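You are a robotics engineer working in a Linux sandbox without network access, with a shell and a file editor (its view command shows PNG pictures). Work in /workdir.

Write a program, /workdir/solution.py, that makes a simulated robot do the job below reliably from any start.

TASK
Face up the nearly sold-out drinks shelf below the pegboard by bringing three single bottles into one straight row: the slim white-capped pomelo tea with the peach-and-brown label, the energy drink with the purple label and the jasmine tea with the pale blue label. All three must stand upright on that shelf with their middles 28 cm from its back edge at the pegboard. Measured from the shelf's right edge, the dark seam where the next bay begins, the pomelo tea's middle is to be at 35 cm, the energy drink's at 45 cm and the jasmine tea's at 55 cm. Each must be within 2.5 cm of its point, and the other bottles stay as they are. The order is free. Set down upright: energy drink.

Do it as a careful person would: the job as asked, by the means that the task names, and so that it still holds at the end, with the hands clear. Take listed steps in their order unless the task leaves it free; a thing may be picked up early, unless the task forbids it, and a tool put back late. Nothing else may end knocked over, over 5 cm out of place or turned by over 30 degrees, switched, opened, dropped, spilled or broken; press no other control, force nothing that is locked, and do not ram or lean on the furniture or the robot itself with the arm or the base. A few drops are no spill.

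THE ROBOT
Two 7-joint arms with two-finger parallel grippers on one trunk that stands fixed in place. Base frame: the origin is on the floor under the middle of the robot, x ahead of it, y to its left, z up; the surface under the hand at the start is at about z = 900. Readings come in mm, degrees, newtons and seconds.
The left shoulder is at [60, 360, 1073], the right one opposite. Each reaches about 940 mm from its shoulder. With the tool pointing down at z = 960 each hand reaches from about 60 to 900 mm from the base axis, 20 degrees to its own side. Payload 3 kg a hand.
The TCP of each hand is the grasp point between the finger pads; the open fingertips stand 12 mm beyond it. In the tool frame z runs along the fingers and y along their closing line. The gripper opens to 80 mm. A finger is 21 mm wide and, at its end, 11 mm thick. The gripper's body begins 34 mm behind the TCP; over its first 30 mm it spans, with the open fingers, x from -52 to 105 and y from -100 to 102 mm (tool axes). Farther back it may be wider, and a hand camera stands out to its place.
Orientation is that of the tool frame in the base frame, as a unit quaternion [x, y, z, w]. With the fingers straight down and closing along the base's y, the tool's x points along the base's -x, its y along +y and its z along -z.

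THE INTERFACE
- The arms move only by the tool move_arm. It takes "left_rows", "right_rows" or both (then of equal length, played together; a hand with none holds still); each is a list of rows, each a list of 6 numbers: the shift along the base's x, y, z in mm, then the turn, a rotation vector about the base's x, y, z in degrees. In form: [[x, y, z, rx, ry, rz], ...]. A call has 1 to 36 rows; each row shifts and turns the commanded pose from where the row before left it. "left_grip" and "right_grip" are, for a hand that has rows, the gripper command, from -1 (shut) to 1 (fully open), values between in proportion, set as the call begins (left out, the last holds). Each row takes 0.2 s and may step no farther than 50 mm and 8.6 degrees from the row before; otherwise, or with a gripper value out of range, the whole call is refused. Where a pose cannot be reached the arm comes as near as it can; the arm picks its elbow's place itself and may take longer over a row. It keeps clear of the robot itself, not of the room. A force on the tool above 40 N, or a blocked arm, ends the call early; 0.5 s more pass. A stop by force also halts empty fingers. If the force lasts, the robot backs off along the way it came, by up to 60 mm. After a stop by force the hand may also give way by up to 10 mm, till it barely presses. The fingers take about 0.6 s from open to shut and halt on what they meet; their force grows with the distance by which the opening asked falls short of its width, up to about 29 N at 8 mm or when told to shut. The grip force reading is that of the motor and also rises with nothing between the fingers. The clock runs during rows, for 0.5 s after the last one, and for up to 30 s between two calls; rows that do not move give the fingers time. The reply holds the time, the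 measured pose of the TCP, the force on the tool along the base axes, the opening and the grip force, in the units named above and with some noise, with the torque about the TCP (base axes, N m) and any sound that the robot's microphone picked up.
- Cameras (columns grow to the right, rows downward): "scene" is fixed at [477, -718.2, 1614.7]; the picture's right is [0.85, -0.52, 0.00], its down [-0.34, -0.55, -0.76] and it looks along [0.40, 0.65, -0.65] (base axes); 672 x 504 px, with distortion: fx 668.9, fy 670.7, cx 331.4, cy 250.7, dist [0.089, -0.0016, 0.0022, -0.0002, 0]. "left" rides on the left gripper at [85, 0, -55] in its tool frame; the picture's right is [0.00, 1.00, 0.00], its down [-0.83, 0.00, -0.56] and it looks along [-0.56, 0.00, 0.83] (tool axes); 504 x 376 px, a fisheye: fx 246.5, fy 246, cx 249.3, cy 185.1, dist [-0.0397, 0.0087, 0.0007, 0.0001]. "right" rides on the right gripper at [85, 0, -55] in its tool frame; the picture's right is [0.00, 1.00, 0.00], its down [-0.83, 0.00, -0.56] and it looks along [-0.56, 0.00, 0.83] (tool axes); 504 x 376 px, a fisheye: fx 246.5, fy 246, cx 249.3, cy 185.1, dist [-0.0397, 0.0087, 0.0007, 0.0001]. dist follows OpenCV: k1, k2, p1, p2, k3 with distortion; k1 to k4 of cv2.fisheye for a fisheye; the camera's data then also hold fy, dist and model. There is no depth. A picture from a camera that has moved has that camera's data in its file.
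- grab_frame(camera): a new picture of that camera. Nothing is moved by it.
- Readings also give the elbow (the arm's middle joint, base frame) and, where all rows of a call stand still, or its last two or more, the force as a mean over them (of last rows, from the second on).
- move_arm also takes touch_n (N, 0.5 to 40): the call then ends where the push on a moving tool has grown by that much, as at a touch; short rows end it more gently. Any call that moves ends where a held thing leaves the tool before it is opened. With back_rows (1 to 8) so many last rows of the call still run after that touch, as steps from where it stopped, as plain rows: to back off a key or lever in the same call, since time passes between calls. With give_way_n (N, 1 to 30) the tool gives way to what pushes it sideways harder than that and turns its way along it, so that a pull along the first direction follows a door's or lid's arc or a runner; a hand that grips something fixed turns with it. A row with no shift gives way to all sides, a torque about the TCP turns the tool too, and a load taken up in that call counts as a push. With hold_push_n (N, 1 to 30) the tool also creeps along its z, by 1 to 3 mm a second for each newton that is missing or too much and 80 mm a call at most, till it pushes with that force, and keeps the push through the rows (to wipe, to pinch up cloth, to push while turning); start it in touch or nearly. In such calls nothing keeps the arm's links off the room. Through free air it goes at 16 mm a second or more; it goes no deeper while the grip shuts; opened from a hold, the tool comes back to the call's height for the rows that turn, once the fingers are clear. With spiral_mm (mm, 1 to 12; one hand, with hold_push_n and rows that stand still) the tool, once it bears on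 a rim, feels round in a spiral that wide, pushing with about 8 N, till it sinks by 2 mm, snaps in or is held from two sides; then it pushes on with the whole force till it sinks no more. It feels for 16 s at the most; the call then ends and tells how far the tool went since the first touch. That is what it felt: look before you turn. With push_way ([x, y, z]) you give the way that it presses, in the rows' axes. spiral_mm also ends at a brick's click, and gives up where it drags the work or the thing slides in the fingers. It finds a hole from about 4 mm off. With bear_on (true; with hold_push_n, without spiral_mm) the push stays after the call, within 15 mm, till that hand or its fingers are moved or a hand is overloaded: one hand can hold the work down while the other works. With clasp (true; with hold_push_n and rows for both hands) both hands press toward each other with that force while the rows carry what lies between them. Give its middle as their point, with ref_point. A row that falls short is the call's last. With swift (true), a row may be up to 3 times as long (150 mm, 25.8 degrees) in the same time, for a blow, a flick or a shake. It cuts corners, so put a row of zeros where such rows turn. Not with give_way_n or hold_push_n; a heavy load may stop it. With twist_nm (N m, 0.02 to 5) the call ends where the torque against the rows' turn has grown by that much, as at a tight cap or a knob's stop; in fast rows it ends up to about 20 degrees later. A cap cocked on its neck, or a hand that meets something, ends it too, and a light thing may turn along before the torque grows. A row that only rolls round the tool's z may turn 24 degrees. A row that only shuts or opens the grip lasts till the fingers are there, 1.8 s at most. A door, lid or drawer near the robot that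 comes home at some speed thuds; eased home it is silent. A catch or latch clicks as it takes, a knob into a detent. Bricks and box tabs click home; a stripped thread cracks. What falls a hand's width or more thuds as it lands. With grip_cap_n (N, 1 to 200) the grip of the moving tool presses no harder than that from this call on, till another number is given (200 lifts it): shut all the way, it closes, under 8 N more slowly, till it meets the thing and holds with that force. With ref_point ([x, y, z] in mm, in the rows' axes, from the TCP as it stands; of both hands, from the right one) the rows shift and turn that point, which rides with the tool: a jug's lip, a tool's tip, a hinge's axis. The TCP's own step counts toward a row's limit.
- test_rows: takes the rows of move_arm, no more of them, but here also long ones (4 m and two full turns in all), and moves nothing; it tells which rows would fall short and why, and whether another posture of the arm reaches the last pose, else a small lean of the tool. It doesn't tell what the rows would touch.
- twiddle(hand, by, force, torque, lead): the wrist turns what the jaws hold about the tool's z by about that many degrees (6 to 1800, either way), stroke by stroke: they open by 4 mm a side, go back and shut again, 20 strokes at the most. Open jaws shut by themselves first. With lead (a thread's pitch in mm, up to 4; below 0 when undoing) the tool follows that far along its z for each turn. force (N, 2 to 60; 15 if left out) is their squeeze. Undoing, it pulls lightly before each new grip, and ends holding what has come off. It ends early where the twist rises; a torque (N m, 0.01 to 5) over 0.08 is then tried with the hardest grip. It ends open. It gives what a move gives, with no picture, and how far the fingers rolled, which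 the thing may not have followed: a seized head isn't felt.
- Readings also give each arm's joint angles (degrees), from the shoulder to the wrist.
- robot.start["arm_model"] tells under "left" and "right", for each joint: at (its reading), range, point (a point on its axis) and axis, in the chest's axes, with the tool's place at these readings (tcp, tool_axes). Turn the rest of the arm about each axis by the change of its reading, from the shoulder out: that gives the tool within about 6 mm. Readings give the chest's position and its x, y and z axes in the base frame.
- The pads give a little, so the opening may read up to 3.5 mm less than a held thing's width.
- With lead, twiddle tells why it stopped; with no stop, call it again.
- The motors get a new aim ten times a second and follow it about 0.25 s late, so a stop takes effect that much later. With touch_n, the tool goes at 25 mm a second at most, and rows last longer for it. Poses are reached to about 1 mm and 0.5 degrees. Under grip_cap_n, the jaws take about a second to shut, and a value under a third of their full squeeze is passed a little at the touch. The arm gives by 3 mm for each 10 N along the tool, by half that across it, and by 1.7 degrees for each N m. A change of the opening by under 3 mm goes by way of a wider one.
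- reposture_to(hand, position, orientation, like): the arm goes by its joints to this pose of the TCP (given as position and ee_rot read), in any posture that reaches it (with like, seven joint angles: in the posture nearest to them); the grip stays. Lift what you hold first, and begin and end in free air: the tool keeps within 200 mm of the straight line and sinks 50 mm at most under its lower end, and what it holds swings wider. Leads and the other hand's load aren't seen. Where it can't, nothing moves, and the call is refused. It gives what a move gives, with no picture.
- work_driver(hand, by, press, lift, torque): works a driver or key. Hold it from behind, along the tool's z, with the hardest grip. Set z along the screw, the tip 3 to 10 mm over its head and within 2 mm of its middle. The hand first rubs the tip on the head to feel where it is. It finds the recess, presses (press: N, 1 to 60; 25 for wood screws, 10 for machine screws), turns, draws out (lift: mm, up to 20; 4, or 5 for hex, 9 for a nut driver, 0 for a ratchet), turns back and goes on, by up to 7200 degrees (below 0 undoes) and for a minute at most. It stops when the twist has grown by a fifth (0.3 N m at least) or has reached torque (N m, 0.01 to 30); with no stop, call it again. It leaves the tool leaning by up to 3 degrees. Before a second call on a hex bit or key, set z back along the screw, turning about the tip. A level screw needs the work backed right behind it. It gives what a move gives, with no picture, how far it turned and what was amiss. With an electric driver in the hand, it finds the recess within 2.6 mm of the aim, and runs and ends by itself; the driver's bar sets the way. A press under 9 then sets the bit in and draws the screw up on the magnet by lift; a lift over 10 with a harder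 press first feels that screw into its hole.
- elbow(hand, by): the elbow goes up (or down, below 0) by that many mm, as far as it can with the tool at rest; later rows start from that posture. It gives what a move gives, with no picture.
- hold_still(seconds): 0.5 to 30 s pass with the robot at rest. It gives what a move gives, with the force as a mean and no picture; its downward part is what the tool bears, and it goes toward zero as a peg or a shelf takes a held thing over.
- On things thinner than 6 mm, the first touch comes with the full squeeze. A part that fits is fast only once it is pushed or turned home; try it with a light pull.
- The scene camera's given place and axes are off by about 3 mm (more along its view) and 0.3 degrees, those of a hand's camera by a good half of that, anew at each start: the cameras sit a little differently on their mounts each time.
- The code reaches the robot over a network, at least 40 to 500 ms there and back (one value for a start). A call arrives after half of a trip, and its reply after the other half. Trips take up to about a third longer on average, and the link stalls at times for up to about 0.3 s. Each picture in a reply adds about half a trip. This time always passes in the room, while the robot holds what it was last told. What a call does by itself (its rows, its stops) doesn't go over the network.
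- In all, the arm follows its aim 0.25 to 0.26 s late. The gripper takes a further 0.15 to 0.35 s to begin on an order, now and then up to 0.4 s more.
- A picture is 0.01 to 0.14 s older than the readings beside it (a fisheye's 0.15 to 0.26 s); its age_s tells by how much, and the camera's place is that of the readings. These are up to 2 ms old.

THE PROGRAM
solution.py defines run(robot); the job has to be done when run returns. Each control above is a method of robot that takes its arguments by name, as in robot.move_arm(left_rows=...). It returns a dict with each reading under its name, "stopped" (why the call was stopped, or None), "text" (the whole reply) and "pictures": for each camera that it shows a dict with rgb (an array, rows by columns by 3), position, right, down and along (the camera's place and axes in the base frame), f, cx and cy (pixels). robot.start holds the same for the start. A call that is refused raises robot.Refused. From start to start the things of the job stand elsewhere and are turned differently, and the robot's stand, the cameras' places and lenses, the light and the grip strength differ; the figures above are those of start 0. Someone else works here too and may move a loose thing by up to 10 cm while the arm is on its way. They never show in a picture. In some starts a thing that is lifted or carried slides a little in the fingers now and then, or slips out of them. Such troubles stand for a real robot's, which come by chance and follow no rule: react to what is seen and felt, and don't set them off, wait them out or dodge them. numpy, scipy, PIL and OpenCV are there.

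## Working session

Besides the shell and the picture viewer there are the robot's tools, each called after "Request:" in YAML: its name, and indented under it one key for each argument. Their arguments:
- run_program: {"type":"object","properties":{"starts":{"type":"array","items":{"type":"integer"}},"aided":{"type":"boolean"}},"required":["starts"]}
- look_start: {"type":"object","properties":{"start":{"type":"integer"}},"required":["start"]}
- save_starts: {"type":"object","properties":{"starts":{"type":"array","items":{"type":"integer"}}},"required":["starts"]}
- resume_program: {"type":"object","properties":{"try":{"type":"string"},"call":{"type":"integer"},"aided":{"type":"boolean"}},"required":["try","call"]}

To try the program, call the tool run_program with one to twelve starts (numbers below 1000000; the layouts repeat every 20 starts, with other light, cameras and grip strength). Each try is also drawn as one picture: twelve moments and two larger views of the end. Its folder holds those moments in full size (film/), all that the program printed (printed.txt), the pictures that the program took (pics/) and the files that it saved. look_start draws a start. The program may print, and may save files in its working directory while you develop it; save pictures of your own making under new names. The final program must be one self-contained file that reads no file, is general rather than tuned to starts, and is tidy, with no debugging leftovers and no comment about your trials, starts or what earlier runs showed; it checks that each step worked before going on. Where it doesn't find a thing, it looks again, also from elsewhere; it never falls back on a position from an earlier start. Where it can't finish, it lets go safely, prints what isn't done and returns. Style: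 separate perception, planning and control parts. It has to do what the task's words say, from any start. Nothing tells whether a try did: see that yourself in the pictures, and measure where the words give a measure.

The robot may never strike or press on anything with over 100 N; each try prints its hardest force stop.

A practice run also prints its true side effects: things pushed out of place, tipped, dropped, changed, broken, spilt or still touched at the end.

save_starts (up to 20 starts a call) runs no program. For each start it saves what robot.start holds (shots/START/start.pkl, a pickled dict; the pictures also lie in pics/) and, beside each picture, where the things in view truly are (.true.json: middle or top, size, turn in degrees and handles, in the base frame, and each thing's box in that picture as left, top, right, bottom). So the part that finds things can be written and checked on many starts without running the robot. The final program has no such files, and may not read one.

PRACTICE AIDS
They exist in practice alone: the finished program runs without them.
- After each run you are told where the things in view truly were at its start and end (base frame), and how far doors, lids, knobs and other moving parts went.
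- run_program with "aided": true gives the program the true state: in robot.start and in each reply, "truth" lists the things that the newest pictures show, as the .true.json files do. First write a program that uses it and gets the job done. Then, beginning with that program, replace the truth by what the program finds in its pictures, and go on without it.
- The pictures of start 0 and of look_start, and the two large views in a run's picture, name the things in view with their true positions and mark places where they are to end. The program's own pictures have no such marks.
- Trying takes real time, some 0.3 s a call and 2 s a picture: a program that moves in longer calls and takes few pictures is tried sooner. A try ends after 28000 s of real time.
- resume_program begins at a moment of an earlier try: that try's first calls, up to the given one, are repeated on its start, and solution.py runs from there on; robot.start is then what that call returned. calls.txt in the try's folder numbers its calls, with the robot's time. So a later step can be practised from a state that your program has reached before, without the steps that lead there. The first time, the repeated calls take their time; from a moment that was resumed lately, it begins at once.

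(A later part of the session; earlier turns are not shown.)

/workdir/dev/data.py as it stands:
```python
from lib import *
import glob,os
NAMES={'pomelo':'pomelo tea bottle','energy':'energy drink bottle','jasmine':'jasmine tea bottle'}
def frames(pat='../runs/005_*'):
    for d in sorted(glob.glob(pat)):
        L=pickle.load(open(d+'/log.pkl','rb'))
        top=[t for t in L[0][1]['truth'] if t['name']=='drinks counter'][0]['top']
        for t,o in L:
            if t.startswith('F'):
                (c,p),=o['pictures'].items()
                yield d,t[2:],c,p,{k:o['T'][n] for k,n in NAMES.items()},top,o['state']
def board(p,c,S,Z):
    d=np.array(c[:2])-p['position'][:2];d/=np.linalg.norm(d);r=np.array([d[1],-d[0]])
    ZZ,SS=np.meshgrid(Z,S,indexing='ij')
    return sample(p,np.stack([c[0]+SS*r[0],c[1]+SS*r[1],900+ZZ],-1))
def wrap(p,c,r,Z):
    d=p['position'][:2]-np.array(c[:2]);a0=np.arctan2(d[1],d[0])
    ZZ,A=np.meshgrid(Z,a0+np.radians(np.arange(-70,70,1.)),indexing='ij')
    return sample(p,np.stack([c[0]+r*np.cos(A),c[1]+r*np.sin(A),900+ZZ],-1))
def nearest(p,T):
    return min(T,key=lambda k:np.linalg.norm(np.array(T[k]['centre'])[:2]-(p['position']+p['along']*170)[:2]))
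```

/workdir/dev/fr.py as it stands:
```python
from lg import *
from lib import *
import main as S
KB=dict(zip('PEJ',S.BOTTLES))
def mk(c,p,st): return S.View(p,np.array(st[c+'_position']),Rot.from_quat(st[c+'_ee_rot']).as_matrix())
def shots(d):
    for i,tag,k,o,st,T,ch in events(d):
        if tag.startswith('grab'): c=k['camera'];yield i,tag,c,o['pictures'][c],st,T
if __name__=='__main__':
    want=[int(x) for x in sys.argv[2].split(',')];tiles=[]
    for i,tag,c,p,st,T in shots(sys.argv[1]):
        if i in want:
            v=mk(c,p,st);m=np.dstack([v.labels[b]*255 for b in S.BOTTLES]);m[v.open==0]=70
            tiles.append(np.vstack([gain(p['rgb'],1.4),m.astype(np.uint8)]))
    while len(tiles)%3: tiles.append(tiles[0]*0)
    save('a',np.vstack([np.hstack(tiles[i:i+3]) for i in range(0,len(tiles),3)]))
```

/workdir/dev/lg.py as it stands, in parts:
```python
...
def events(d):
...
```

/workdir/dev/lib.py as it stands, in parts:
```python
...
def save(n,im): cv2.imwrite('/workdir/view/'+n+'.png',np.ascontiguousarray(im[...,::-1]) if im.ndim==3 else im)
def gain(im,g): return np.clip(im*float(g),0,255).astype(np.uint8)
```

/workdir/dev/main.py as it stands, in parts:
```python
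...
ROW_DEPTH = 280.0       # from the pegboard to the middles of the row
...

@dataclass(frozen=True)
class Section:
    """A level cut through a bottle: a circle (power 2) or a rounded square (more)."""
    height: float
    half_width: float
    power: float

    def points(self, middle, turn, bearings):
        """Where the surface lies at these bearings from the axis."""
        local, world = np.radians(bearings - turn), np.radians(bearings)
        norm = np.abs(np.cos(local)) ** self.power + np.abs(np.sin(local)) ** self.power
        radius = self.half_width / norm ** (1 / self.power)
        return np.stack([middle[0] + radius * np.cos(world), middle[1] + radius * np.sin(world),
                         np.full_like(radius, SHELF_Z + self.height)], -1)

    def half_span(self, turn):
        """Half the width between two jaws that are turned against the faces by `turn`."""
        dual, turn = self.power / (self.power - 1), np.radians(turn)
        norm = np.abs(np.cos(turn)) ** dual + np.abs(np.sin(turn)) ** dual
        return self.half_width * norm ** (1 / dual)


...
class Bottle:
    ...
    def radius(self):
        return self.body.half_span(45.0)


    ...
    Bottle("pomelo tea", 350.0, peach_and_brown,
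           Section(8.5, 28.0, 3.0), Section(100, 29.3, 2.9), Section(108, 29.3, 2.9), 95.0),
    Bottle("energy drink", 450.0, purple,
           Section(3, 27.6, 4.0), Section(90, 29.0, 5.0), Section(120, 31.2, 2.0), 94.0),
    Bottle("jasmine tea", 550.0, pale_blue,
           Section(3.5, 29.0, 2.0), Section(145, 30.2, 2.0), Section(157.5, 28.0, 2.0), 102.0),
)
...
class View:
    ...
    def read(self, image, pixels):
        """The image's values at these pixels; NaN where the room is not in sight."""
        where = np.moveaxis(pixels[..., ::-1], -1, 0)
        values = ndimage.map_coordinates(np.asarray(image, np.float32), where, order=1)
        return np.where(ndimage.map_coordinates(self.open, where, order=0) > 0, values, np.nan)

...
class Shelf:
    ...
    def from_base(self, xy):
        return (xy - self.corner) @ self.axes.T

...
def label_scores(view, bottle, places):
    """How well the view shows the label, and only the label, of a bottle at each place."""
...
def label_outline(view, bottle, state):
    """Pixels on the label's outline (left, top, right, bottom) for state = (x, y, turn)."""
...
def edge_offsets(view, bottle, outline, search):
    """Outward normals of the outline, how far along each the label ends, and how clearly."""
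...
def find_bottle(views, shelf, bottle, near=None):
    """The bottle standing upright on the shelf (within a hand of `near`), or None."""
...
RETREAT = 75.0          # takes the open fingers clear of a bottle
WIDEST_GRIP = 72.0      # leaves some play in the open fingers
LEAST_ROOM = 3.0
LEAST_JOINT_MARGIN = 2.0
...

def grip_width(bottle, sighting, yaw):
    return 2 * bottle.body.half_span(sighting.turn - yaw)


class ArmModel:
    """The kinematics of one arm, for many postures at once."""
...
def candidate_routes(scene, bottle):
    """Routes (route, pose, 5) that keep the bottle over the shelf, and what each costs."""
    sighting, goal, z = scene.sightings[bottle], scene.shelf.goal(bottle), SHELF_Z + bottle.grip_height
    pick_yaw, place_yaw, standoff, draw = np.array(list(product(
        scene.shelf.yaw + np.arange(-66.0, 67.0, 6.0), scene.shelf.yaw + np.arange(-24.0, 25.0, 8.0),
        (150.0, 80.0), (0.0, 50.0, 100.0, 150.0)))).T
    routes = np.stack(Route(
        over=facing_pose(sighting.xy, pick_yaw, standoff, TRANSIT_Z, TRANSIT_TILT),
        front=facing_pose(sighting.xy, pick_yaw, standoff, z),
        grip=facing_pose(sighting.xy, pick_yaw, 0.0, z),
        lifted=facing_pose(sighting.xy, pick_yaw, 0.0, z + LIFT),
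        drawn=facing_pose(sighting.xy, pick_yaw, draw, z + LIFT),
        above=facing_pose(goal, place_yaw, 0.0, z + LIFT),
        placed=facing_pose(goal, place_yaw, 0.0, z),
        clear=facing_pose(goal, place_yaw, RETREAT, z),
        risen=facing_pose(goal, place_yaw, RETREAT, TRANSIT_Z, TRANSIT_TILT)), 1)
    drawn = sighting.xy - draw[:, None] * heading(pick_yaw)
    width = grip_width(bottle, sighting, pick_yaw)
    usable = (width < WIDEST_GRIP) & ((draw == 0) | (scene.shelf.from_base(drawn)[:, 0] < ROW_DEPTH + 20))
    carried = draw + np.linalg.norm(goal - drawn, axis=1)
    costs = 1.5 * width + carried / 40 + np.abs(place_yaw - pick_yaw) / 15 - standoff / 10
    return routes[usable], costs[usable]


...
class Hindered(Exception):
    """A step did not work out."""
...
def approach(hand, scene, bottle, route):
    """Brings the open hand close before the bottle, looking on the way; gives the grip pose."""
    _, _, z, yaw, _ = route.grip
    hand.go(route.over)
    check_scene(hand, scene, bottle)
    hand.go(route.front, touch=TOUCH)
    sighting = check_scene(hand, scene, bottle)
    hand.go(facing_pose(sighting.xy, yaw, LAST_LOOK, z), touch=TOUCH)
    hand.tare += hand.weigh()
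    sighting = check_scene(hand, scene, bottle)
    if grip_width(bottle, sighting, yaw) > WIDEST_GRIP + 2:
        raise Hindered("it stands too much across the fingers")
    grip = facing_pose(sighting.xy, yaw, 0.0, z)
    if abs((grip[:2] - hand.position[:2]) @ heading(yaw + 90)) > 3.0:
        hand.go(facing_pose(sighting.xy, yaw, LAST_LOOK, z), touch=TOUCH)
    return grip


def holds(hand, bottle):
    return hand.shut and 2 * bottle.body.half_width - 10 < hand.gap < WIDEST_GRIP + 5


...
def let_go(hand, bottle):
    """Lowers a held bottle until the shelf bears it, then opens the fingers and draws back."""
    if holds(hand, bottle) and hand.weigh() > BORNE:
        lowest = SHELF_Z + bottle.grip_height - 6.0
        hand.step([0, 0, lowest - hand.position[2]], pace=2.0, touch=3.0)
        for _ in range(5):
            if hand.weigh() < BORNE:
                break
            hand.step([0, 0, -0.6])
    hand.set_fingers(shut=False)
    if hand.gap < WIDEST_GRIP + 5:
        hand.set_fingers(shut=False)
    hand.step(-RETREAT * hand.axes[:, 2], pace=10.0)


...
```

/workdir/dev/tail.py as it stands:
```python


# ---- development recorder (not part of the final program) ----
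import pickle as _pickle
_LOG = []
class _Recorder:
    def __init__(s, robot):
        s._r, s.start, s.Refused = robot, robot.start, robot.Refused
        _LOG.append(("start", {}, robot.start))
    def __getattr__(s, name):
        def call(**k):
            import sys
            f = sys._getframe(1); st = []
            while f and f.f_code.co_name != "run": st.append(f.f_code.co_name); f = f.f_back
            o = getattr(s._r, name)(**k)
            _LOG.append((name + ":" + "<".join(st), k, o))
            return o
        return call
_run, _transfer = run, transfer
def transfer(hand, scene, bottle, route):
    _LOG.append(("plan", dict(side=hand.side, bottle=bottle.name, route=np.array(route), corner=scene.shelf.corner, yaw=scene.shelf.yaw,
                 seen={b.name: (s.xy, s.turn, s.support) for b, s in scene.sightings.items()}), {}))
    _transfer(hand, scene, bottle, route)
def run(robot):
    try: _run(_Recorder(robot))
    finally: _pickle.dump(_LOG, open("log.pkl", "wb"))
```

```bash
cd /workdir/dev; cat > gp.py <<'E'
from lg import *
import glob
from scipy.spatial.transform import Rotation as Rot
for d in sorted(sum([glob.glob(a) for a in sys.argv[1:]],[])):
    out=[]
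    for i,tag,k,o,st,T,ch in events(d):
        if tag=='plan': h=k['side'];n=k['bottle'][0].upper()
        if 'set_fingers<carry' in tag:
            z=Rot.from_quat(o[h+'_ee_rot']).apply([0,0,1]);yaw=np.degrees(np.arctan2(z[1],z[0]));e=T[n][:2]-o[h+'_position'][:2]
            out.append(f"{n} off{(T[n][3]-yaw+45)%90-45:.0f} g{o[h+'_finger_gap']} ahead{e@z[:2]:.0f}")
    print(d[-8:],' | '.join(out))
E
python3 gp.py '../runs/006_*'; python3 lg.py ../runs/006_start3 50 60 | cut -c1-170; python3 - <<'E'
import sys; sys.argv=['']
sys.path.insert(0,'/workdir/dev')
from fr import *
tiles=[]
for d in('../runs/006_start5','../runs/006_start8'):
  for i,tag,c,p,st,T in shots(d):
    if 'check' in tag and np.linalg.norm(T['E'][:2]-st[c+'_position'][:2])<170 and c=='right' and abs(st['right_position'][1]-T['E'][1])<30:
        v=mk(c,p,st);b=KB['E'];s=S.find_bottle([v],None,b,T['E'][:2]);o=S.label_outline(v,b,np.r_[T['E'][:2],T['E'][3]]);o2=S.label_outline(v,b,np.r_[s.xy,s.turn])
        cx,cy=o.mean((0,1));Z=2.8;x0,y0=cx-90,cy-120
        im=cv2.warpAffine(gain(p['rgb'],1.4),np.array([[Z,0,-x0*Z],[0,Z,-y0*Z]]),(504,620),flags=cv2.INTER_CUBIC)
        for oo,col in((o,(255,0,0)),(o2,(0,255,0))):
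            for q in oo.reshape(-1,2): cv2.circle(im,tuple(int(x) for x in (q-[x0,y0])*Z),2,col,-1)
        tiles.append(im)
save('a',np.vstack([np.hstack(tiles[:3]),np.hstack(tiles[3:6])]))
E
```

```text
6_start3 P off22 g62.9 ahead4 | E off5 g62.9 ahead4 | E off5 g63.1 ahead2 | J off-33 g60.4 ahead5
6_start5 P off22 g63.2 ahead5 | E off5 g63.4 ahead5 | J off4 g60.6 ahead4
6_start7 P off23 g63.3 ahead6 | E off6 g62.7 ahead7 | J off15 g58.7 ahead2
6_start8 P off23 g63.0 ahead7 | P off11 g59.1 ahead7 | E off6 g63.0 ahead8 | J off-28 g60.5 ahead3 | J off-22 g60.1 ahead5
16 PLAN pomelo tea right pick [ 836. -246.  995.  -18.    0.] so 150 draw 0 place [-16.] {'p': (array([ 842., -248.]), 3, 0.91), 'e': (array([828.,  32.]), 3, 0.9), 'j': 
44 PLAN energy drink right pick [822.  32. 994.   0.   0.] so 150 draw 0 place [-24.] {'p': (array([ 672., -207.]), 76, 0.9), 'e': (array([828.,  32.]), 2, 0.9), 'j': (ar
50 hold_still:weigh<approach 155.2 r [758.  29. 994.] F[0.1, -0.12, 0.09] g80.0 q[  22.   39.   16.   95. -139.   58.  -37.]  
51 grab_frame:look<check_scene<approa 155.2 
52 go<carry 160.8 r [821.  27. 995.] F[0.33, 0.01, -0.12] g80.0 q[  21.   48.   14.   80. -140.   51.  -40.]  
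53 move_arm:set_fingers<carry 163.4 r [821.  26. 995.] F[0.1, 0.66, 0.29] g62.9 q[  21.   48.   14.   80. -140.   51.  -40.]   E[825.  27. 989. -85.   1.]
54 go<carry 166.4 r [ 822.   29. 1015.] F[-0.77, -1.17, 2.65] g63.6 q[  21.   47.   14.   79. -138.   50.  -42.]   E[827.  29. 989. -85.   0.]
55 hold_still:weigh<carry 167.9 r [ 822.   29. 1015.] F[-0.7, -1.05, 2.87] g63.6 q[  21.   47.   14.   79. -138.   50.  -42.]  
56 hold_still:weigh<let_go 169.3 r [ 822.   29. 1015.] F[-0.67, -1.23, 2.86] g63.6 q[  21.   47.   14.   79. -138.   50.  -42.]  
57 move_arm:set_fingers<let_go 171.9 r [ 822.   30. 1013.] F[-0.17, 0.16, 0.61] g79.4 q[  21.   47.   14.   79. -138.   50.  -42.]  
58 let_go 175.2 r [ 748.   31. 1014.] F[0.0, 0.25, 0.07] g79.4 q[  22.   36.   16.   98. -137.   58.  -38.]  
59 go<rest 178.1 r [ 747.   31. 1179.] F[0.04, 0.21, 0.28] g79.4 q[  16.   23.   20.   91. -104.   36.  -72.]  
60 go<rest 183.5 r [ 501. -339. 1215.] F[-0.22, 0.46, -0.01] g79.4 q[  2. -43.   1. 155. -88.  22. -83.]  
66 PLAN energy drink right pick [824.  32. 994.   0.   0.] so 150 draw 0 place [-24.] {'p': (array([ 672., -208.]), 25, 0.88), 'e': (array([830.,  32.]), 3, 0.9), 'j': (a
96 PLAN jasmine tea left pick [ 793.  244. 1002.   18.    0.] so 150 draw 0 place [-8.] {'p': (array([ 672., -208.]), 21, 0.83), 'e': (array([ 675., -106.]), 60, 0.64), '
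```

View /workdir/view/a.png

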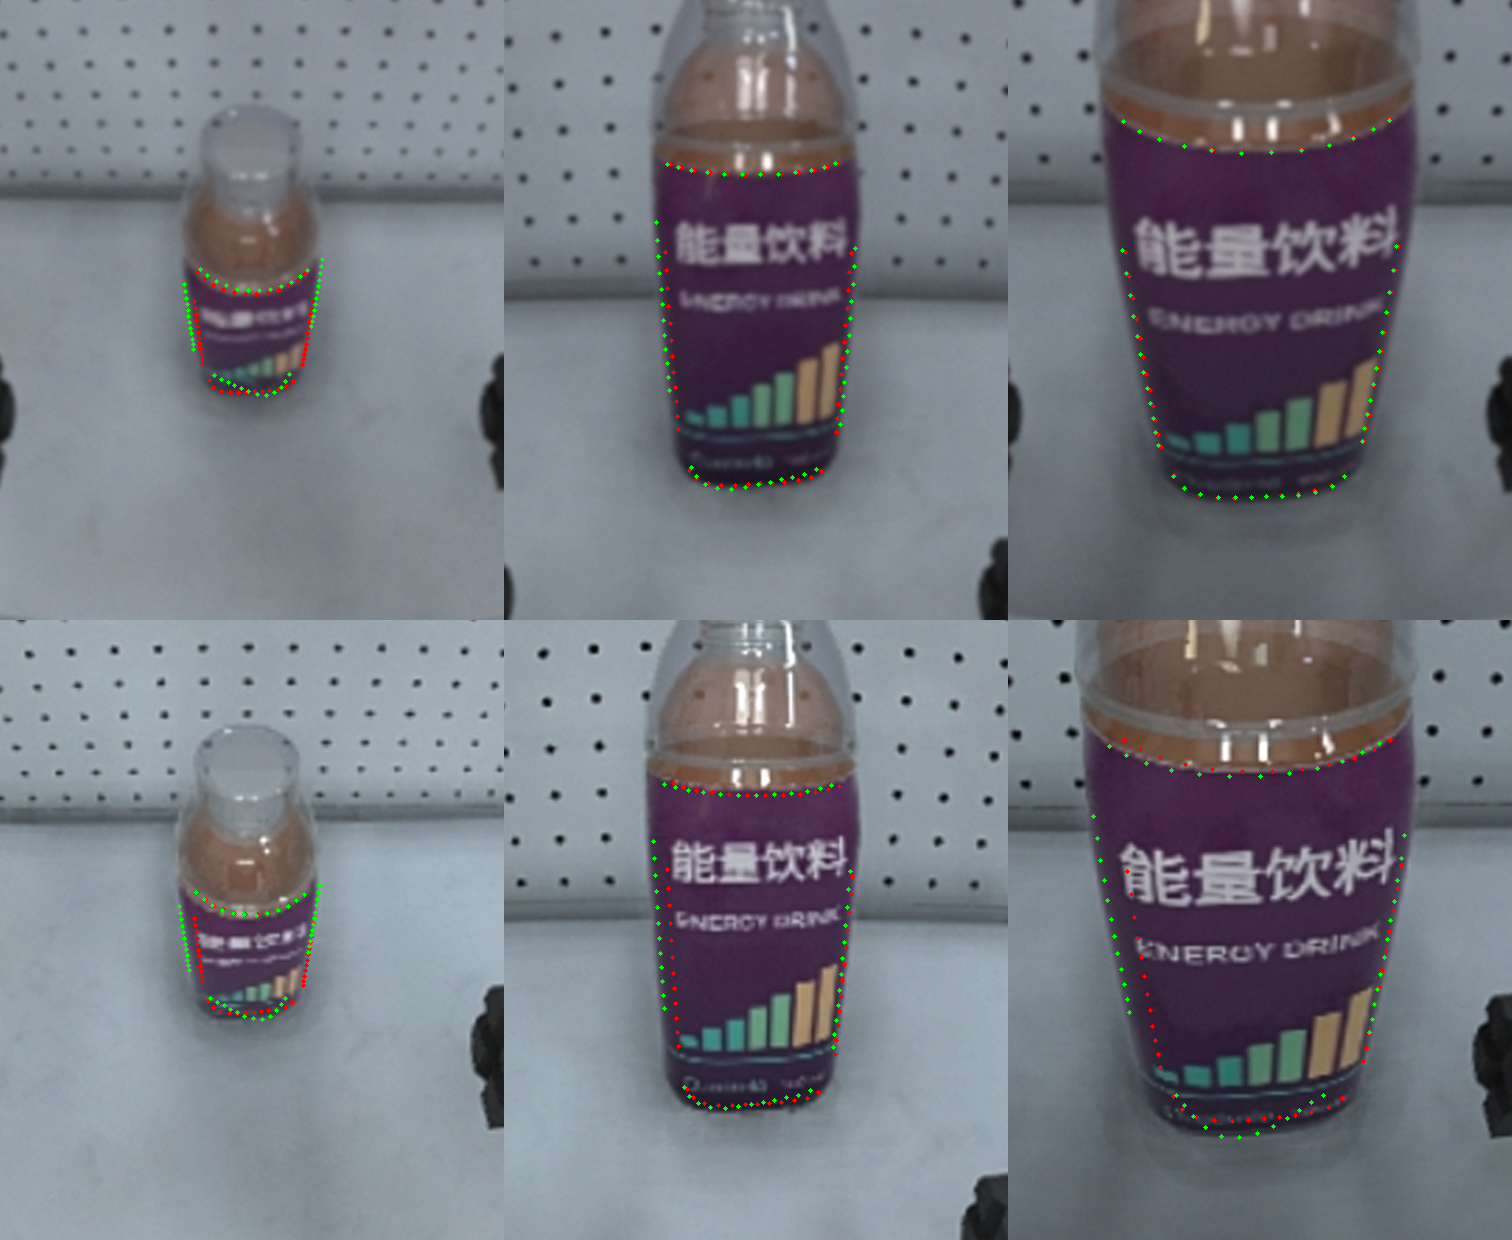

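```bash
cd /workdir/dev; cat > c6.py <<'E'
from fr import *
import data,dataclasses as dc,glob
F={k:[] for k in 'PEJ'}
for d,t,c,p,T,top,st in data.frames():
    if c!='scene' and t in('over','pre','near','out'):
        k=data.nearest(p,T);F[k[0].upper()].append((mk(c,p,st),np.array([*T[k]['centre'][:2],T[k]['yaw']])))
for d in glob.glob('../runs/006_*'):
    for i,tag,c,p,st,T in shots(d):
        v=mk(c,p,st)
        for k,b in KB.items():
            if S.label_scores(v,b,T[k][None,:2])[0]>0.6: F[k].append((v,T[k][[0,1,3]]))
P=[('foot','height',1),('foot','half_width',1),('foot','power',.2),('body','half_width',1),('body','power',.2),('rim','height',1),('rim','half_width',1),('rim','power',.2)]
def mod(b,i,a):
    s,f,u=P[i];sec=getattr(b,s);return dc.replace(b,**{s:dc.replace(sec,**{f:getattr(sec,f)+a*u})})
for k,b0 in KB.items():
    fr=F[k];b=b0
    if k=='E': b=dc.replace(b,body=S.Section(90,31,2.6))
    for search in (6.,5.,4.,4.,3.,3.):
        R=[];M=[];W=[]
        for v,tr in fr:
            o=S.label_outline(v,b,tr);n,off,cl,seen=S.edge_offsets(v,b0,o,search)
            sl=[((S.label_outline(v,mod(b,i,1),tr)-o)*n).sum(-1) for i in range(len(P))]
            R.append(np.stack(sl+[np.ones_like(off)],-1).reshape(-1,len(P)+1));M.append(off.ravel());W.append(cl.ravel())
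        R,M,W=map(np.concatenate,(R,M,W));W=W/(1+(2*M/search)**2)
        D=np.eye(len(P)+1)*3
        if k=='J':
            for i in (2,4,7): D[i,i]=1e9
        x=np.linalg.solve(R.T*W@R+D,R.T*W@M)
        for i in range(len(P)): b=mod(b,i,x[i])
    print(k,len(fr),[(s[0]+f[:2],round(float(getattr(getattr(b,s),f)),2)) for s,f,u in P],'swell %.2f'%x[-1],'rms %.2f'%np.sqrt((W*M*M).sum()/W.sum()))
E
python3 c6.py
```

```text
P 82 [('fhe', 10.67), ('fha', 29.46), ('fpo', 3.19), ('bha', 30.66), ('bpo', 2.1), ('rhe', 109.3), ('rha', 29.38), ('rpo', 2.95)] swell -0.35 rms 1.09
E 90 [('fhe', 4.88), ('fha', 28.8), ('fpo', 3.67), ('bha', 29.96), ('bpo', 4.57), ('rhe', 120.52), ('rha', 30.72), ('rpo', 2.06)] swell -0.23 rms 1.17
J 91 [('fhe', 5.65), ('fha', 30.22), ('fpo', 2.0), ('bha', 31.02), ('bpo', 2.0), ('rhe', 157.89), ('rha', 26.4), ('rpo', 2.0)] swell -0.47 rms 1.24
```

```bash
cd /workdir/dev; python3 - <<'E'
s=open('main.py').read()
def rep(a,b):
    global s
    assert s.count(a)==1,a
    s=s.replace(a,b)
rep("Section(8.5, 28.0, 3.0), Section(100, 29.3, 2.9), Section(108, 29.3, 2.9)","Section(10, 29.0, 3.1), Section(100, 30.0, 2.7), Section(109, 29.4, 2.9)")
rep("Section(3, 27.6, 4.0), Section(90, 29.0, 5.0), Section(120, 31.2, 2.0)","Section(4.5, 28.6, 3.7), Section(90, 30.0, 4.3), Section(120.5, 30.8, 2.0)")
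rep("Section(3.5, 29.0, 2.0), Section(145, 30.2, 2.0), Section(157.5, 28.0, 2.0)","Section(5, 29.8, 2.0), Section(145, 30.8, 2.0), Section(158, 26.8, 2.0)")
a=s.index("    def half_span");b=s.index("\n@dataclass(frozen=True)\nclass Bottle");s=s[:a].rstrip()+"\n\n"+s[b:]
rep("        return self.body.half_span(45.0)",'        """To the corners of the body."""\n        return self.body.half_width * 2 ** (0.5 - 1 / self.body.power)')
rep('''def grip_width(bottle, sighting, yaw):
    return 2 * bottle.body.half_span(sighting.turn - yaw)


''','')
rep("WIDEST_GRIP = 72.0      # leaves some play in the open fingers\n","")
rep('''    width = grip_width(bottle, sighting, pick_yaw)
    usable = (width < WIDEST_GRIP) & ((draw == 0) | (scene.shelf.from_base(drawn)[:, 0] < ROW_DEPTH + 20))
''','''    usable = (draw == 0) | (scene.shelf.from_base(drawn)[:, 0] < ROW_DEPTH + 20)
''')
rep("costs = 1.5 * width + carried","costs = carried")
rep('''    if grip_width(bottle, sighting, yaw) > WIDEST_GRIP + 2:
        raise Hindered("it stands too much across the fingers")
''','')
rep("2 * bottle.body.half_width - 10 < hand.gap < WIDEST_GRIP + 5","2 * bottle.body.half_width - 10 < hand.gap < 2 * bottle.radius + 4")
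rep("if hand.gap < WIDEST_GRIP + 5:","if hand.gap < 77.0:")
open('main.py','w').write(s)
E
python3 ev.py '../runs/006_*'; python3 t1.py | cut -c1-150;  cat main.py tail.py > ../solution.py
```

```text
('E', 'survey') 21 mean [ 1.2  3.5  6.1 87.9] min [ -1.7   0.3 -19.7  79.5] max [ 2.7  6.3 38.8 93. ]
('E', 0) 5 mean [  1.2  -1.  -33.4  88.8] min [ -0.4  -2.  -36.9  86.3] max [  3.2   0.4 -30.6  90.8]
('E', 1) 5 mean [ 0.6  1.5  8.  95.6] min [-0.8  0.7  5.5 91.2] max [ 2.5  2.6 10.3 97.9]
('E', 2) 5 mean [-0.7  0.9 -1.  86.5] min [-2.9  0.  -1.3 83.5] max [ 1.   2.4 -0.5 89.9]
('J', 'survey') 21 mean [ 0.   3.1  0.  88.8] min [-1.5  0.1  0.  84. ] max [ 1.8  5.2  0.  92.7]
('J', 0) 5 mean [ 1.1  2.2  0.  90.9] min [ 0.2 -0.   0.  88.6] max [ 2.3  3.8  0.  95.6]
('J', 1) 5 mean [ 1.6  1.6  0.  91.9] min [-0.3 -0.8  0.  81.2] max [  4.3   3.1   0.  100. ]
('J', 2) 5 mean [ 1.   1.4  0.  91.4] min [-0.8 -0.9  0.  85.4] max [ 3.1  2.6  0.  97. ]
('P', 'survey') 21 mean [ 1.4  1.8  0.1 85.3] min [ -1.   -0.2 -23.2  64.5] max [ 4.3  5.3 25.  93.7]
('P', 0) 7 mean [-0.1  2.  -7.5 86.4] min [ -0.9  -0.2 -11.9  84.8] max [ 2.2  3.3 -4.7 88.3]
('P', 1) 7 mean [ 1.4  0.9 -4.9 97.6] min [ 0.6 -1.  -6.4 95.8] max [  3.6   1.9  -2.9 100. ]
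('P', 2) 5 mean [-0.4  0.5 -4.5 88.2] min [-1.8 -1.2 -7.2 85. ] max [ 1.4  1.5 -1.  92.9]
('goal', '') 12 mean [1.  2.6 0.  0. ] min [-2.5  1.   0.   0. ] max [3.1 3.7 0.  0. ]
art1 shelf [5.3 3. ] 0.5 1.0s | [1.5 1.8] 0.93 | [-0.1  3.8] 0.89 | [-2.3  2.5] 0.92 | [ 1.1 -0.3] 0.88 | [-1.4  4. ] 0.85 | [-2.   0.9] 0.84 3.0s
rt10 shelf [-4.7  1. ] -0.25 1.2s | [ 0.9 -0.3] 0.93 | [ 0.3 -1.4] 0.91 | [-1.7 -1.2] 0.95 | [1.2 1.1] 0.79 | [0.4 0.4] 0.85 | [-0.6 -0.1] 0.93 4.1s
rt14 shelf [-0.4  2. ] -0.25 0.8s | [3.9 1.7] 0.89 | [2.5 3.3] 0.91 | [1.2 2.6] 0.91 | [3.6 2.8] 0.83 | [1.9 4.2] 0.70 | [2.  2.7] 0.85 2.5s
rt17 shelf [-5.8  1. ] -0.5 0.7s | [-0.9  0.3] 0.92 | [-0.4  0.2] 0.86 | [2.5 2.8] 0.77 | [-0.   0.7] 0.85 | [-1.2 -0.4] 0.80 | [4.6 7.4] 0.90 2.5s
art2 shelf [0. 3.] 0.0 0.9s | [2.  0.8] 0.92 | [0.7 0.2] 0.88 | [-0.4 -1. ] 0.92 | [1.9 0.8] 0.73 | [-0.3  0.2] 0.85 | [-0.8 -0.8] 0.93 3.5s
art4 shelf [2.4 5. ] 0.25 1.1s | [0.7 1.2] 0.89 | [0.2 0.5] 0.88 | [-0.6 -0.2] 0.89 | [-0.1  1.4] 0.88 | [-0.5  2.6] 0.76 | [-1.9  0. ] 0.93 2.9s
art6 shelf [0. 2.] 0.0 0.7s | [1.9 0.7] 0.94 | [0.9 3.2] 0.93 | [-2.6  2.7] 0.90 | [1.2 0.7] 0.90 | [-0.4  1.6] 0.75 | [-1.4  1. ] 0.68 2.5s
art9 shelf [9.4 9.1] 1.0 0.7s | [2.2 2.7] 0.95 | [-0.2  3.4] 0.90 | [-3.2  1.6] 0.85 | [2.  1.4] 0.93 | [-0.6  0.6] 0.98 | [-1.   3.1] 0.89 2.6s
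('energy', 'near') mean [-0.7 -0.4 -2.2 82.3] min [-3.1 -1.2 -4.4 79. ] max [ 2.4  1.6 -0.4 87.1]
('energy', 'out') mean [-0.8 -0.6 -2.2 85.7] min [-2.6 -2.  -3.4 83.7] max [ 2.1  1.4 -1.1 87.5]
('energy', 'over') mean [  1.2  -1.6 -17.3  88.8] min [ -1.1  -4.9 -44.8  85.1] max [ 3.9  1.8  2.5 93.2]
('energy', 'pre') mean [-1.  -0.9 -3.4 86.6] min [-4.4 -1.9 -4.5 85.4] max [ 3.1  1.3 -2.9 88.6]
('jasmine', 'near') mean [-1.2  0.9  9.8 89.1] min [ -4.   -0.9 -21.   77.8] max [ 2.4  2.7 39.  96.5]
('jasmine', 'out') mean [-0.9  0.9 -6.7 87.5] min [ -4.1  -2.  -40.   73.1] max [ 2.5  3.  30.  96.1]
('jasmine', 'over') mean [-0.7  1.3  9.8 91. ] min [ -2.3  -1.  -21.   84.5] max [ 2.6  3.6 39.  97.4]
('jasmine', 'pre') mean [-1.3  0.8  9.8 89.9] min [ -5.1  -1.  -21.   81.2] max [  1.    2.5  39.  100. ]
('pomelo', 'near') mean [ 0.  -0.1 -1.6 92.6] min [-1.4 -1.3 -2.5 89.2] max [ 3.4  1.6 -0.8 94.2]
('pomelo', 'out') mean [ 0.4  0.1 -2.7 91.9] min [-0.7 -1.1 -3.7 87. ] max [ 3.2  1.6 -1.7 94.2]
('pomelo', 'over') mean [ 0.8  0.4  5.6 94.6] min [-1.5 -1.2 -4.9 93.8] max [ 4.   1.8 13.9 96.4]
('pomelo', 'pre') mean [-0.1 -0.5 -2.5 93.5] min [-2.8 -1.8 -3.6 91.7] max [ 3.5  1.3 -1.3 93.8]
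```

Request:
run_program:
  starts: [11,12,13,15,16,18,19]
  aided: true

```text
start 11: the program ran to its end; ended at 262 s after 96 calls; force stops 0; side effects: none; picture: runs/007_start11/film.png
truly, at the start (base frame, mm): pomelo tea bottle middle [837.0, -299.0, 987.0], turned -86.0 degrees; drinks counter top [568.0, -10.0, 900.0], turned -90.0 degrees; energy drink bottle middle [825.0, -21.0, 989.0], turned -85.0 degrees; jasmine tea bottle middle [814.0, 180.0, 999.0], turned -118.0 degrees; bottle cap middle [814.0, 180.0, 1093.0], turned -118.0 degrees; bottle cap middle [745.0, 375.0, 1096.0], turned -80.0 degrees; mint water bottle middle [745.0, 375.0, 1001.0], turned -80.0 degrees; bottle cap middle [824.0, 378.0, 1096.0], turned -110.0 degrees; price ticket middle [570.0, 260.0, 875.0], turned -90.0 degrees; bottle cap middle [825.0, -21.0, 1073.0], turned -85.0 degrees; dust cup middle [825.0, -21.0, 1056.0], turned -85.0 degrees; bottle cap middle [740.0, 462.0, 1096.0], turned -95.0 degrees; clear ticket flap middle [533.0, -5.0, 897.0], turned to -0.0 degrees (shut 0.0, open 105.0); mint water bottle middle [824.0, 378.0, 1001.0], turned -110.0 degrees; price ticket middle [570.0, -23.0, 875.0], turned -90.0 degrees; mint water bottle middle [740.0, 462.0, 1001.0], turned -95.0 degrees
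truly, at the end (base frame, mm): pomelo tea bottle middle [669.0, -258.0, 987.0], turned -86.0 degrees; drinks counter top [568.0, -10.0, 900.0], turned -90.0 degrees; energy drink bottle middle [669.0, -159.0, 989.0], turned -97.0 degrees; jasmine tea bottle middle [671.0, -61.0, 999.0], turned -160.0 degrees; bottle cap middle [669.0, -258.0, 1070.0], turned -86.0 degrees; green power key middle [645.0, 546.0, 1220.0], slid to -0.0 (shut 0.0, open 4.0); bottle cap middle [745.0, 375.0, 1096.0], turned -80.0 degrees; bottle cap middle [669.0, -159.0, 1073.0], turned -97.0 degrees; dust cup middle [669.0, -159.0, 1056.0], turned -97.0 degrees; bottle cap middle [744.0, -453.0, 1090.0], turned -93.0 degrees; bottle cap middle [740.0, 462.0, 1096.0], turned -95.0 degrees; mint water bottle middle [745.0, 375.0, 1001.0], turned -80.0 degrees; bottle cap middle [742.0, -552.0, 1090.0], turned -92.0 degrees; bottle cap middle [671.0, -61.0, 1093.0], turned -160.0 degrees; bottle cap middle [824.0, 378.0, 1096.0], turned -110.0 degrees; price ticket middle [570.0, -288.0, 875.0], turned -90.0 degrees
truly, parts that move: clear ticket flap turns from 0 (shut) to 105 (open) degrees: -0 at the start, -0 to -0 on the way, -0 at the end; green power key slides from 0 (shut) to 4 (open) mm: -0 at the start, -0 to -0 on the way, -0 at the end
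done: the pomelo tea stands 0 mm from its point
done: the energy drink stands 3 mm from its point
done: the jasmine tea stands 5 mm from its point

start 12: the program ran to its end; ended at 254 s after 96 calls; force stops 0; side effects: none; picture: runs/007_start12/film.png
truly, at the start (base frame, mm): pomelo tea bottle middle [837.0, -299.0, 987.0], turned -86.0 degrees; drinks counter top [568.0, -10.0, 900.0], turned -90.0 degrees; energy drink bottle middle [825.0, -21.0, 989.0], turned -85.0 degrees; jasmine tea bottle middle [772.0, 228.0, 999.0], turned -172.0 degrees; bottle cap middle [772.0, 228.0, 1093.0], turned -171.0 degrees; bottle cap middle [745.0, 375.0, 1096.0], turned -80.0 degrees; price ticket middle [570.0, 260.0, 875.0], turned -90.0 degrees; mint water bottle middle [745.0, 375.0, 1001.0], turned -80.0 degrees; price ticket middle [570.0, -288.0, 875.0], turned -90.0 degrees; bottle cap middle [740.0, 462.0, 1096.0], turned -95.0 degrees; bottle cap middle [824.0, 378.0, 1096.0], turned -110.0 degrees; clear ticket flap middle [533.0, -5.0, 897.0], turned to -0.0 degrees (shut 0.0, open 105.0); bottle cap middle [744.0, -453.0, 1090.0], turned -93.0 degrees; price ticket middle [570.0, 430.0, 875.0], turned -90.0 degrees; mint water bottle middle [740.0, 462.0, 1001.0], turned -95.0 degrees; mint water bottle middle [824.0, 378.0, 1001.0], turned -110.0 degrees
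truly, at the end (base frame, mm): pomelo tea bottle middle [662.0, -259.0, 987.0], turned -86.0 degrees; drinks counter top [568.0, -10.0, 900.0], turned -90.0 degrees; energy drink bottle middle [665.0, -160.0, 989.0], turned -97.0 degrees; jasmine tea bottle middle [670.0, -60.0, 999.0], turned 163.0 degrees; bottle cap middle [662.0, -259.0, 1070.0], turned -86.0 degrees; green power key middle [645.0, 546.0, 1220.0], slid to -0.0 (shut 0.0, open 4.0); bottle cap middle [745.0, 375.0, 1096.0], turned -80.0 degrees; bottle cap middle [665.0, -160.0, 1073.0], turned -97.0 degrees; dust cup middle [665.0, -160.0, 1056.0], turned -97.0 degrees; bottle cap middle [744.0, -453.0, 1090.0], turned -93.0 degrees; bottle cap middle [740.0, 462.0, 1096.0], turned -95.0 degrees; mint water bottle middle [745.0, 375.0, 1001.0], turned -80.0 degrees; bottle cap middle [742.0, -552.0, 1090.0], turned -92.0 degrees; bottle cap middle [670.0, -60.0, 1093.0], turned 163.0 degrees; bottle cap middle [824.0, 378.0, 1096.0], turned -110.0 degrees; price ticket middle [570.0, -288.0, 875.0], turned -90.0 degrees
truly, parts that move: clear ticket flap turns from 0 (shut) to 105 (open) degrees: -0 at the start, -0 to -0 on the way, -0 at the end; green power key slides from 0 (shut) to 4 (open) mm: -0 at the start, -0 to -0 on the way, -0 at the end
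done: the pomelo tea stands 1 mm from its point
done: the energy drink stands 3 mm from its point
done: the jasmine tea stands 3 mm from its point

start 13: the program ran to its end; ended at 263 s after 96 calls; force stops 0; side effects: none; picture: runs/007_start13/film.png
truly, at the start (base frame, mm): pomelo tea bottle middle [837.0, -349.0, 987.0], turned -86.0 degrees; drinks counter top [568.0, -60.0, 900.0], turned -90.0 degrees; energy drink bottle middle [825.0, -71.0, 989.0], turned -85.0 degrees; jasmine tea bottle middle [805.0, 198.0, 999.0], turned -62.0 degrees; bottle cap middle [805.0, 198.0, 1093.0], turned -62.0 degrees; bottle cap middle [744.0, -503.0, 1090.0], turned -93.0 degrees; bottle cap middle [745.0, 325.0, 1096.0], turned -80.0 degrees; price ticket middle [570.0, -338.0, 875.0], turned -90.0 degrees; green tea bottle middle [744.0, -503.0, 997.0], turned -93.0 degrees; bottle cap middle [837.0, -349.0, 1070.0], turned -86.0 degrees; bottle cap middle [824.0, 328.0, 1096.0], turned -110.0 degrees; bottle cap middle [815.0, -497.0, 1090.0], turned -90.0 degrees; mint water bottle middle [745.0, 325.0, 1001.0], turned -80.0 degrees; bottle cap middle [742.0, -602.0, 1090.0], turned -92.0 degrees; bottle cap middle [825.0, -71.0, 1073.0], turned -85.0 degrees; bottle cap middle [740.0, 412.0, 1096.0], turned -95.0 degrees
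truly, at the end (base frame, mm): pomelo tea bottle middle [672.0, -305.0, 987.0], turned -85.0 degrees; drinks counter top [568.0, -60.0, 900.0], turned -90.0 degrees; energy drink bottle middle [673.0, -207.0, 989.0], turned -93.0 degrees; jasmine tea bottle middle [672.0, -106.0, 999.0], turned -108.0 degrees; bottle cap middle [672.0, -305.0, 1070.0], turned -85.0 degrees; green power key middle [645.0, 496.0, 1220.0], slid to -0.0 (shut 0.0, open 4.0); bottle cap middle [673.0, -207.0, 1073.0], turned -93.0 degrees; dust cup middle [673.0, -207.0, 1056.0], turned -93.0 degrees; bottle cap middle [745.0, 325.0, 1096.0], turned -80.0 degrees; bottle cap middle [740.0, 412.0, 1096.0], turned -95.0 degrees; bottle cap middle [672.0, -106.0, 1093.0], turned -108.0 degrees; bottle cap middle [744.0, -503.0, 1090.0], turned -93.0 degrees; mint water bottle middle [745.0, 325.0, 1001.0], turned -80.0 degrees; bottle cap middle [824.0, 328.0, 1096.0], turned -110.0 degrees; mint water bottle middle [740.0, 412.0, 1001.0], turned -95.0 degrees; price ticket middle [570.0, -338.0, 875.0], turned -90.0 degrees
truly, parts that move: clear ticket flap turns from 0 (shut) to 105 (open) degrees: -0 at the start, -0 to -0 on the way, -0 at the end; green power key slides from 0 (shut) to 4 (open) mm: -0 at the start, -0 to -0 on the way, -0 at the end
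done: the pomelo tea stands 5 mm from its point
done: the energy drink stands 3 mm from its point
done: the jasmine tea stands 5 mm from its point

start 15: the program ran to its end; ended at 274 s after 96 calls; force stops 0; side effects: none; picture: runs/007_start15/film.png
truly, at the start (base frame, mm): pomelo tea bottle middle [837.0, -299.0, 987.0], turned -86.0 degrees; drinks counter top [568.0, -10.0, 900.0], turned -90.0 degrees; energy drink bottle middle [825.0, -22.0, 989.0], turned -85.0 degrees; jasmine tea bottle middle [816.0, 260.0, 999.0], turned 32.0 degrees; bottle cap middle [816.0, 260.0, 1093.0], turned 32.0 degrees; bottle cap middle [745.0, 375.0, 1096.0], turned -80.0 degrees; bottle cap middle [824.0, 378.0, 1096.0], turned -110.0 degrees; price ticket middle [570.0, -288.0, 875.0], turned -90.0 degrees; bottle cap middle [740.0, 462.0, 1096.0], turned -95.0 degrees; mint water bottle middle [745.0, 375.0, 1001.0], turned -80.0 degrees; bottle cap middle [837.0, -299.0, 1070.0], turned -86.0 degrees; bottle cap middle [825.0, -22.0, 1073.0], turned -85.0 degrees; price ticket middle [570.0, 260.0, 875.0], turned -90.0 degrees; dust cup middle [825.0, -22.0, 1056.0], turned -85.0 degrees; bottle cap middle [815.0, -447.0, 1090.0], turned -90.0 degrees; green tea bottle middle [744.0, -453.0, 997.0], turned -93.0 degrees
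truly, at the end (base frame, mm): pomelo tea bottle middle [668.0, -259.0, 987.0], turned -86.0 degrees; drinks counter top [568.0, -10.0, 900.0], turned -90.0 degrees; energy drink bottle middle [671.0, -158.0, 989.0], turned -97.0 degrees; jasmine tea bottle middle [675.0, -57.0, 999.0], turned -13.0 degrees; bottle cap middle [668.0, -259.0, 1070.0], turned -86.0 degrees; green power key middle [645.0, 546.0, 1220.0], slid to -0.0 (shut 0.0, open 4.0); bottle cap middle [745.0, 375.0, 1096.0], turned -80.0 degrees; bottle cap middle [671.0, -158.0, 1073.0], turned -97.0 degrees; bottle cap middle [744.0, -453.0, 1090.0], turned -93.0 degrees; dust cup middle [671.0, -158.0, 1056.0], turned -97.0 degrees; bottle cap middle [740.0, 462.0, 1096.0], turned -95.0 degrees; bottle cap middle [742.0, -552.0, 1090.0], turned -92.0 degrees; mint water bottle middle [745.0, 375.0, 1001.0], turned -80.0 degrees; bottle cap middle [824.0, 378.0, 1096.0], turned -110.0 degrees; price ticket middle [570.0, -288.0, 875.0], turned -90.0 degrees; price ticket middle [570.0, 260.0, 875.0], turned -90.0 degrees
truly, parts that move: clear ticket flap turns from 0 (shut) to 105 (open) degrees: -0 at the start, -0 to -0 on the way, -0 at the end; green power key slides from 0 (shut) to 4 (open) mm: -0 at the start, -0 to -0 on the way, -0 at the end
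done: the pomelo tea stands 1 mm from its point
done: the energy drink stands 2 mm from its point
done: the jasmine tea stands 6 mm from its point

start 16: the program ran to its end; ended at 260 s after 96 calls; force stops 0; side effects: none; picture: runs/007_start16/film.png
truly, at the start (base frame, mm): pomelo tea bottle middle [887.0, -299.0, 987.0], turned -86.0 degrees; drinks counter top [618.0, -10.0, 900.0], turned -90.0 degrees; energy drink bottle middle [875.0, -22.0, 989.0], turned -85.0 degrees; jasmine tea bottle middle [855.0, 264.0, 999.0], turned 4.0 degrees; bottle cap middle [795.0, 375.0, 1096.0], turned -80.0 degrees; bottle cap middle [855.0, 264.0, 1093.0], turned 4.0 degrees; bottle cap middle [874.0, 378.0, 1096.0], turned -110.0 degrees; bottle cap middle [790.0, 462.0, 1096.0], turned -95.0 degrees; mint water bottle middle [795.0, 375.0, 1001.0], turned -80.0 degrees; green power key middle [695.0, 546.0, 1220.0], slid to -0.0 (shut 0.0, open 4.0); price ticket middle [620.0, -288.0, 875.0], turned -90.0 degrees; bottle cap middle [870.0, 465.0, 1096.0], turned -75.0 degrees; price ticket middle [620.0, 260.0, 875.0], turned -90.0 degrees; mint water bottle middle [874.0, 378.0, 1001.0], turned -110.0 degrees; mint water bottle middle [790.0, 462.0, 1001.0], turned -95.0 degrees; bottle cap middle [954.0, 382.0, 1096.0], turned -60.0 degrees
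truly, at the end (base frame, mm): pomelo tea bottle middle [721.0, -255.0, 987.0], turned -85.0 degrees; drinks counter top [618.0, -10.0, 900.0], turned -90.0 degrees; energy drink bottle middle [724.0, -156.0, 989.0], turned -97.0 degrees; jasmine tea bottle middle [726.0, -55.0, 999.0], turned -46.0 degrees; bottle cap middle [721.0, -255.0, 1070.0], turned -85.0 degrees; green power key middle [695.0, 546.0, 1220.0], slid to -0.0 (shut 0.0, open 4.0); bottle cap middle [724.0, -156.0, 1073.0], turned -97.0 degrees; bottle cap middle [795.0, 375.0, 1096.0], turned -80.0 degrees; dust cup middle [724.0, -156.0, 1056.0], turned -97.0 degrees; bottle cap middle [794.0, -453.0, 1090.0], turned -93.0 degrees; bottle cap middle [790.0, 462.0, 1096.0], turned -95.0 degrees; price ticket middle [620.0, -288.0, 875.0], turned -90.0 degrees; price ticket middle [620.0, 260.0, 875.0], turned -90.0 degrees; price ticket middle [620.0, 430.0, 875.0], turned -90.0 degrees; bottle cap middle [792.0, -552.0, 1090.0], turned -92.0 degrees; bottle cap middle [726.0, -55.0, 1093.0], turned -46.0 degrees
truly, parts that move: green power key slides from 0 (shut) to 4 (open) mm: -0 at the start, -0 to -0 on the way, -0 at the end; clear ticket flap turns from 0 (shut) to 105 (open) degrees: -0 at the start, -0 to -0 on the way, -0 at the end
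done: the pomelo tea stands 5 mm from its point
done: the energy drink stands 6 mm from its point
done: the jasmine tea stands 6 mm from its point

start 18: the program ran to its end; ended at 281 s after 98 calls; force stops 0; side effects: none; picture: runs/007_start18/film.png
truly, at the start (base frame, mm): pomelo tea bottle middle [887.0, -299.0, 987.0], turned -86.0 degrees; drinks counter top [618.0, -10.0, 900.0], turned -90.0 degrees; energy drink bottle middle [875.0, -22.0, 989.0], turned -85.0 degrees; jasmine tea bottle middle [859.0, 261.0, 999.0], turned -178.0 degrees; bottle cap middle [859.0, 261.0, 1093.0], turned -178.0 degrees; bottle cap middle [795.0, 375.0, 1096.0], turned -80.0 degrees; bottle cap middle [875.0, -22.0, 1073.0], turned -85.0 degrees; dust cup middle [875.0, -22.0, 1056.0], turned -85.0 degrees; price ticket middle [620.0, 260.0, 875.0], turned -90.0 degrees; clear ticket flap middle [583.0, -5.0, 897.0], turned to -0.0 degrees (shut 0.0, open 105.0); bottle cap middle [874.0, 378.0, 1096.0], turned -110.0 degrees; mint water bottle middle [795.0, 375.0, 1001.0], turned -80.0 degrees; price ticket middle [620.0, -23.0, 875.0], turned -90.0 degrees; bottle cap middle [790.0, 462.0, 1096.0], turned -95.0 degrees; mint water bottle middle [874.0, 378.0, 1001.0], turned -110.0 degrees; bottle cap middle [954.0, 382.0, 1096.0], turned -60.0 degrees
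truly, at the end (base frame, mm): pomelo tea bottle middle [717.0, -258.0, 987.0], turned -86.0 degrees; drinks counter top [618.0, -10.0, 900.0], turned -90.0 degrees; energy drink bottle middle [719.0, -158.0, 989.0], turned -97.0 degrees; jasmine tea bottle middle [725.0, -59.0, 999.0], turned 129.0 degrees; bottle cap middle [717.0, -258.0, 1070.0], turned -86.0 degrees; green power key middle [695.0, 546.0, 1220.0], slid to -0.0 (shut 0.0, open 4.0); bottle cap middle [719.0, -158.0, 1073.0], turned -97.0 degrees; bottle cap middle [795.0, 375.0, 1096.0], turned -80.0 degrees; dust cup middle [719.0, -158.0, 1056.0], turned -97.0 degrees; bottle cap middle [794.0, -453.0, 1090.0], turned -93.0 degrees; bottle cap middle [790.0, 462.0, 1096.0], turned -95.0 degrees; price ticket middle [620.0, 260.0, 875.0], turned -90.0 degrees; price ticket middle [620.0, -288.0, 875.0], turned -90.0 degrees; price ticket middle [620.0, 430.0, 875.0], turned -90.0 degrees; mint water bottle middle [795.0, 375.0, 1001.0], turned -80.0 degrees; bottle cap middle [725.0, -59.0, 1093.0], turned 129.0 degrees
truly, parts that move: clear ticket flap turns from 0 (shut) to 105 (open) degrees: -0 at the start, -0 to -0 on the way, -0 at the end; green power key slides from 0 (shut) to 4 (open) mm: -0 at the start, -0 to -0 on the way, -0 at the end
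done: the pomelo tea stands 2 mm from its point
done: the energy drink stands 1 mm from its point
done: the jasmine tea stands 4 mm from its point

start 19: the program ran to its end; ended at 397 s after 140 calls; force stops 0; side effects: none; picture: runs/007_start19/film.png
truly, at the start (base frame, mm): pomelo tea bottle middle [887.0, -299.0, 987.0], turned -86.0 degrees; drinks counter top [618.0, -10.0, 900.0], turned -90.0 degrees; energy drink bottle middle [875.0, -21.0, 989.0], turned -85.0 degrees; jasmine tea bottle middle [833.0, 246.0, 999.0], turned -176.0 degrees; bottle cap middle [833.0, 246.0, 1093.0], turned -176.0 degrees; bottle cap middle [795.0, 375.0, 1096.0], turned -80.0 degrees; bottle cap middle [794.0, -453.0, 1090.0], turned -93.0 degrees; bottle cap middle [875.0, -21.0, 1073.0], turned -85.0 degrees; dust cup middle [875.0, -21.0, 1056.0], turned -85.0 degrees; price ticket middle [620.0, 260.0, 875.0], turned -90.0 degrees; mint water bottle middle [795.0, 375.0, 1001.0], turned -80.0 degrees; bottle cap middle [874.0, 378.0, 1096.0], turned -110.0 degrees; clear ticket flap middle [583.0, -5.0, 897.0], turned to -0.0 degrees (shut 0.0, open 105.0); bottle cap middle [865.0, -447.0, 1090.0], turned -90.0 degrees; price ticket middle [620.0, -23.0, 875.0], turned -90.0 degrees; bottle cap middle [790.0, 462.0, 1096.0], turned -95.0 degrees
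truly, at the end (base frame, mm): pomelo tea bottle middle [720.0, -257.0, 987.0], turned -87.0 degrees; drinks counter top [618.0, -10.0, 900.0], turned -90.0 degrees; energy drink bottle middle [717.0, -165.0, 989.0], turned -96.0 degrees; jasmine tea bottle middle [719.0, -57.0, 999.0], turned 155.0 degrees; bottle cap middle [720.0, -257.0, 1070.0], turned -87.0 degrees; green power key middle [695.0, 546.0, 1220.0], slid to -0.0 (shut 0.0, open 4.0); bottle cap middle [717.0, -165.0, 1073.0], turned -96.0 degrees; dust cup middle [717.0, -165.0, 1056.0], turned -96.0 degrees; bottle cap middle [795.0, 375.0, 1096.0], turned -80.0 degrees; bottle cap middle [794.0, -453.0, 1090.0], turned -93.0 degrees; bottle cap middle [790.0, 462.0, 1096.0], turned -95.0 degrees; price ticket middle [620.0, -288.0, 875.0], turned -90.0 degrees; price ticket middle [620.0, 260.0, 875.0], turned -90.0 degrees; bottle cap middle [719.0, -57.0, 1093.0], turned 155.0 degrees; price ticket middle [620.0, 430.0, 875.0], turned -90.0 degrees; mint water bottle middle [795.0, 375.0, 1001.0], turned -80.0 degrees
truly, parts that move: clear ticket flap turns from 0 (shut) to 105 (open) degrees: -0 at the start, -0 to -0 on the way, -0 at the end; green power key slides from 0 (shut) to 4 (open) mm: -0 at the start, -0 to -0 on the way, -0 at the end
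pomelo tea: the right hand did not reach its aim (stopped in row 2 (right hand): the force on the tool changed by as much as was asked; the commanded pose now lies on the row's line, as far along as the tool got); looking again
pomelo tea: the right hand did not reach its aim (stopped in row 3 (right hand): the force on the tool changed by as much as was asked; the commanded pose now lies on the row's line, as far along as the tool got); looking again
done: the pomelo tea stands 3 mm from its point
done: the energy drink stands 5 mm from its point
done: the jasmine tea stands 2 mm from its point
```

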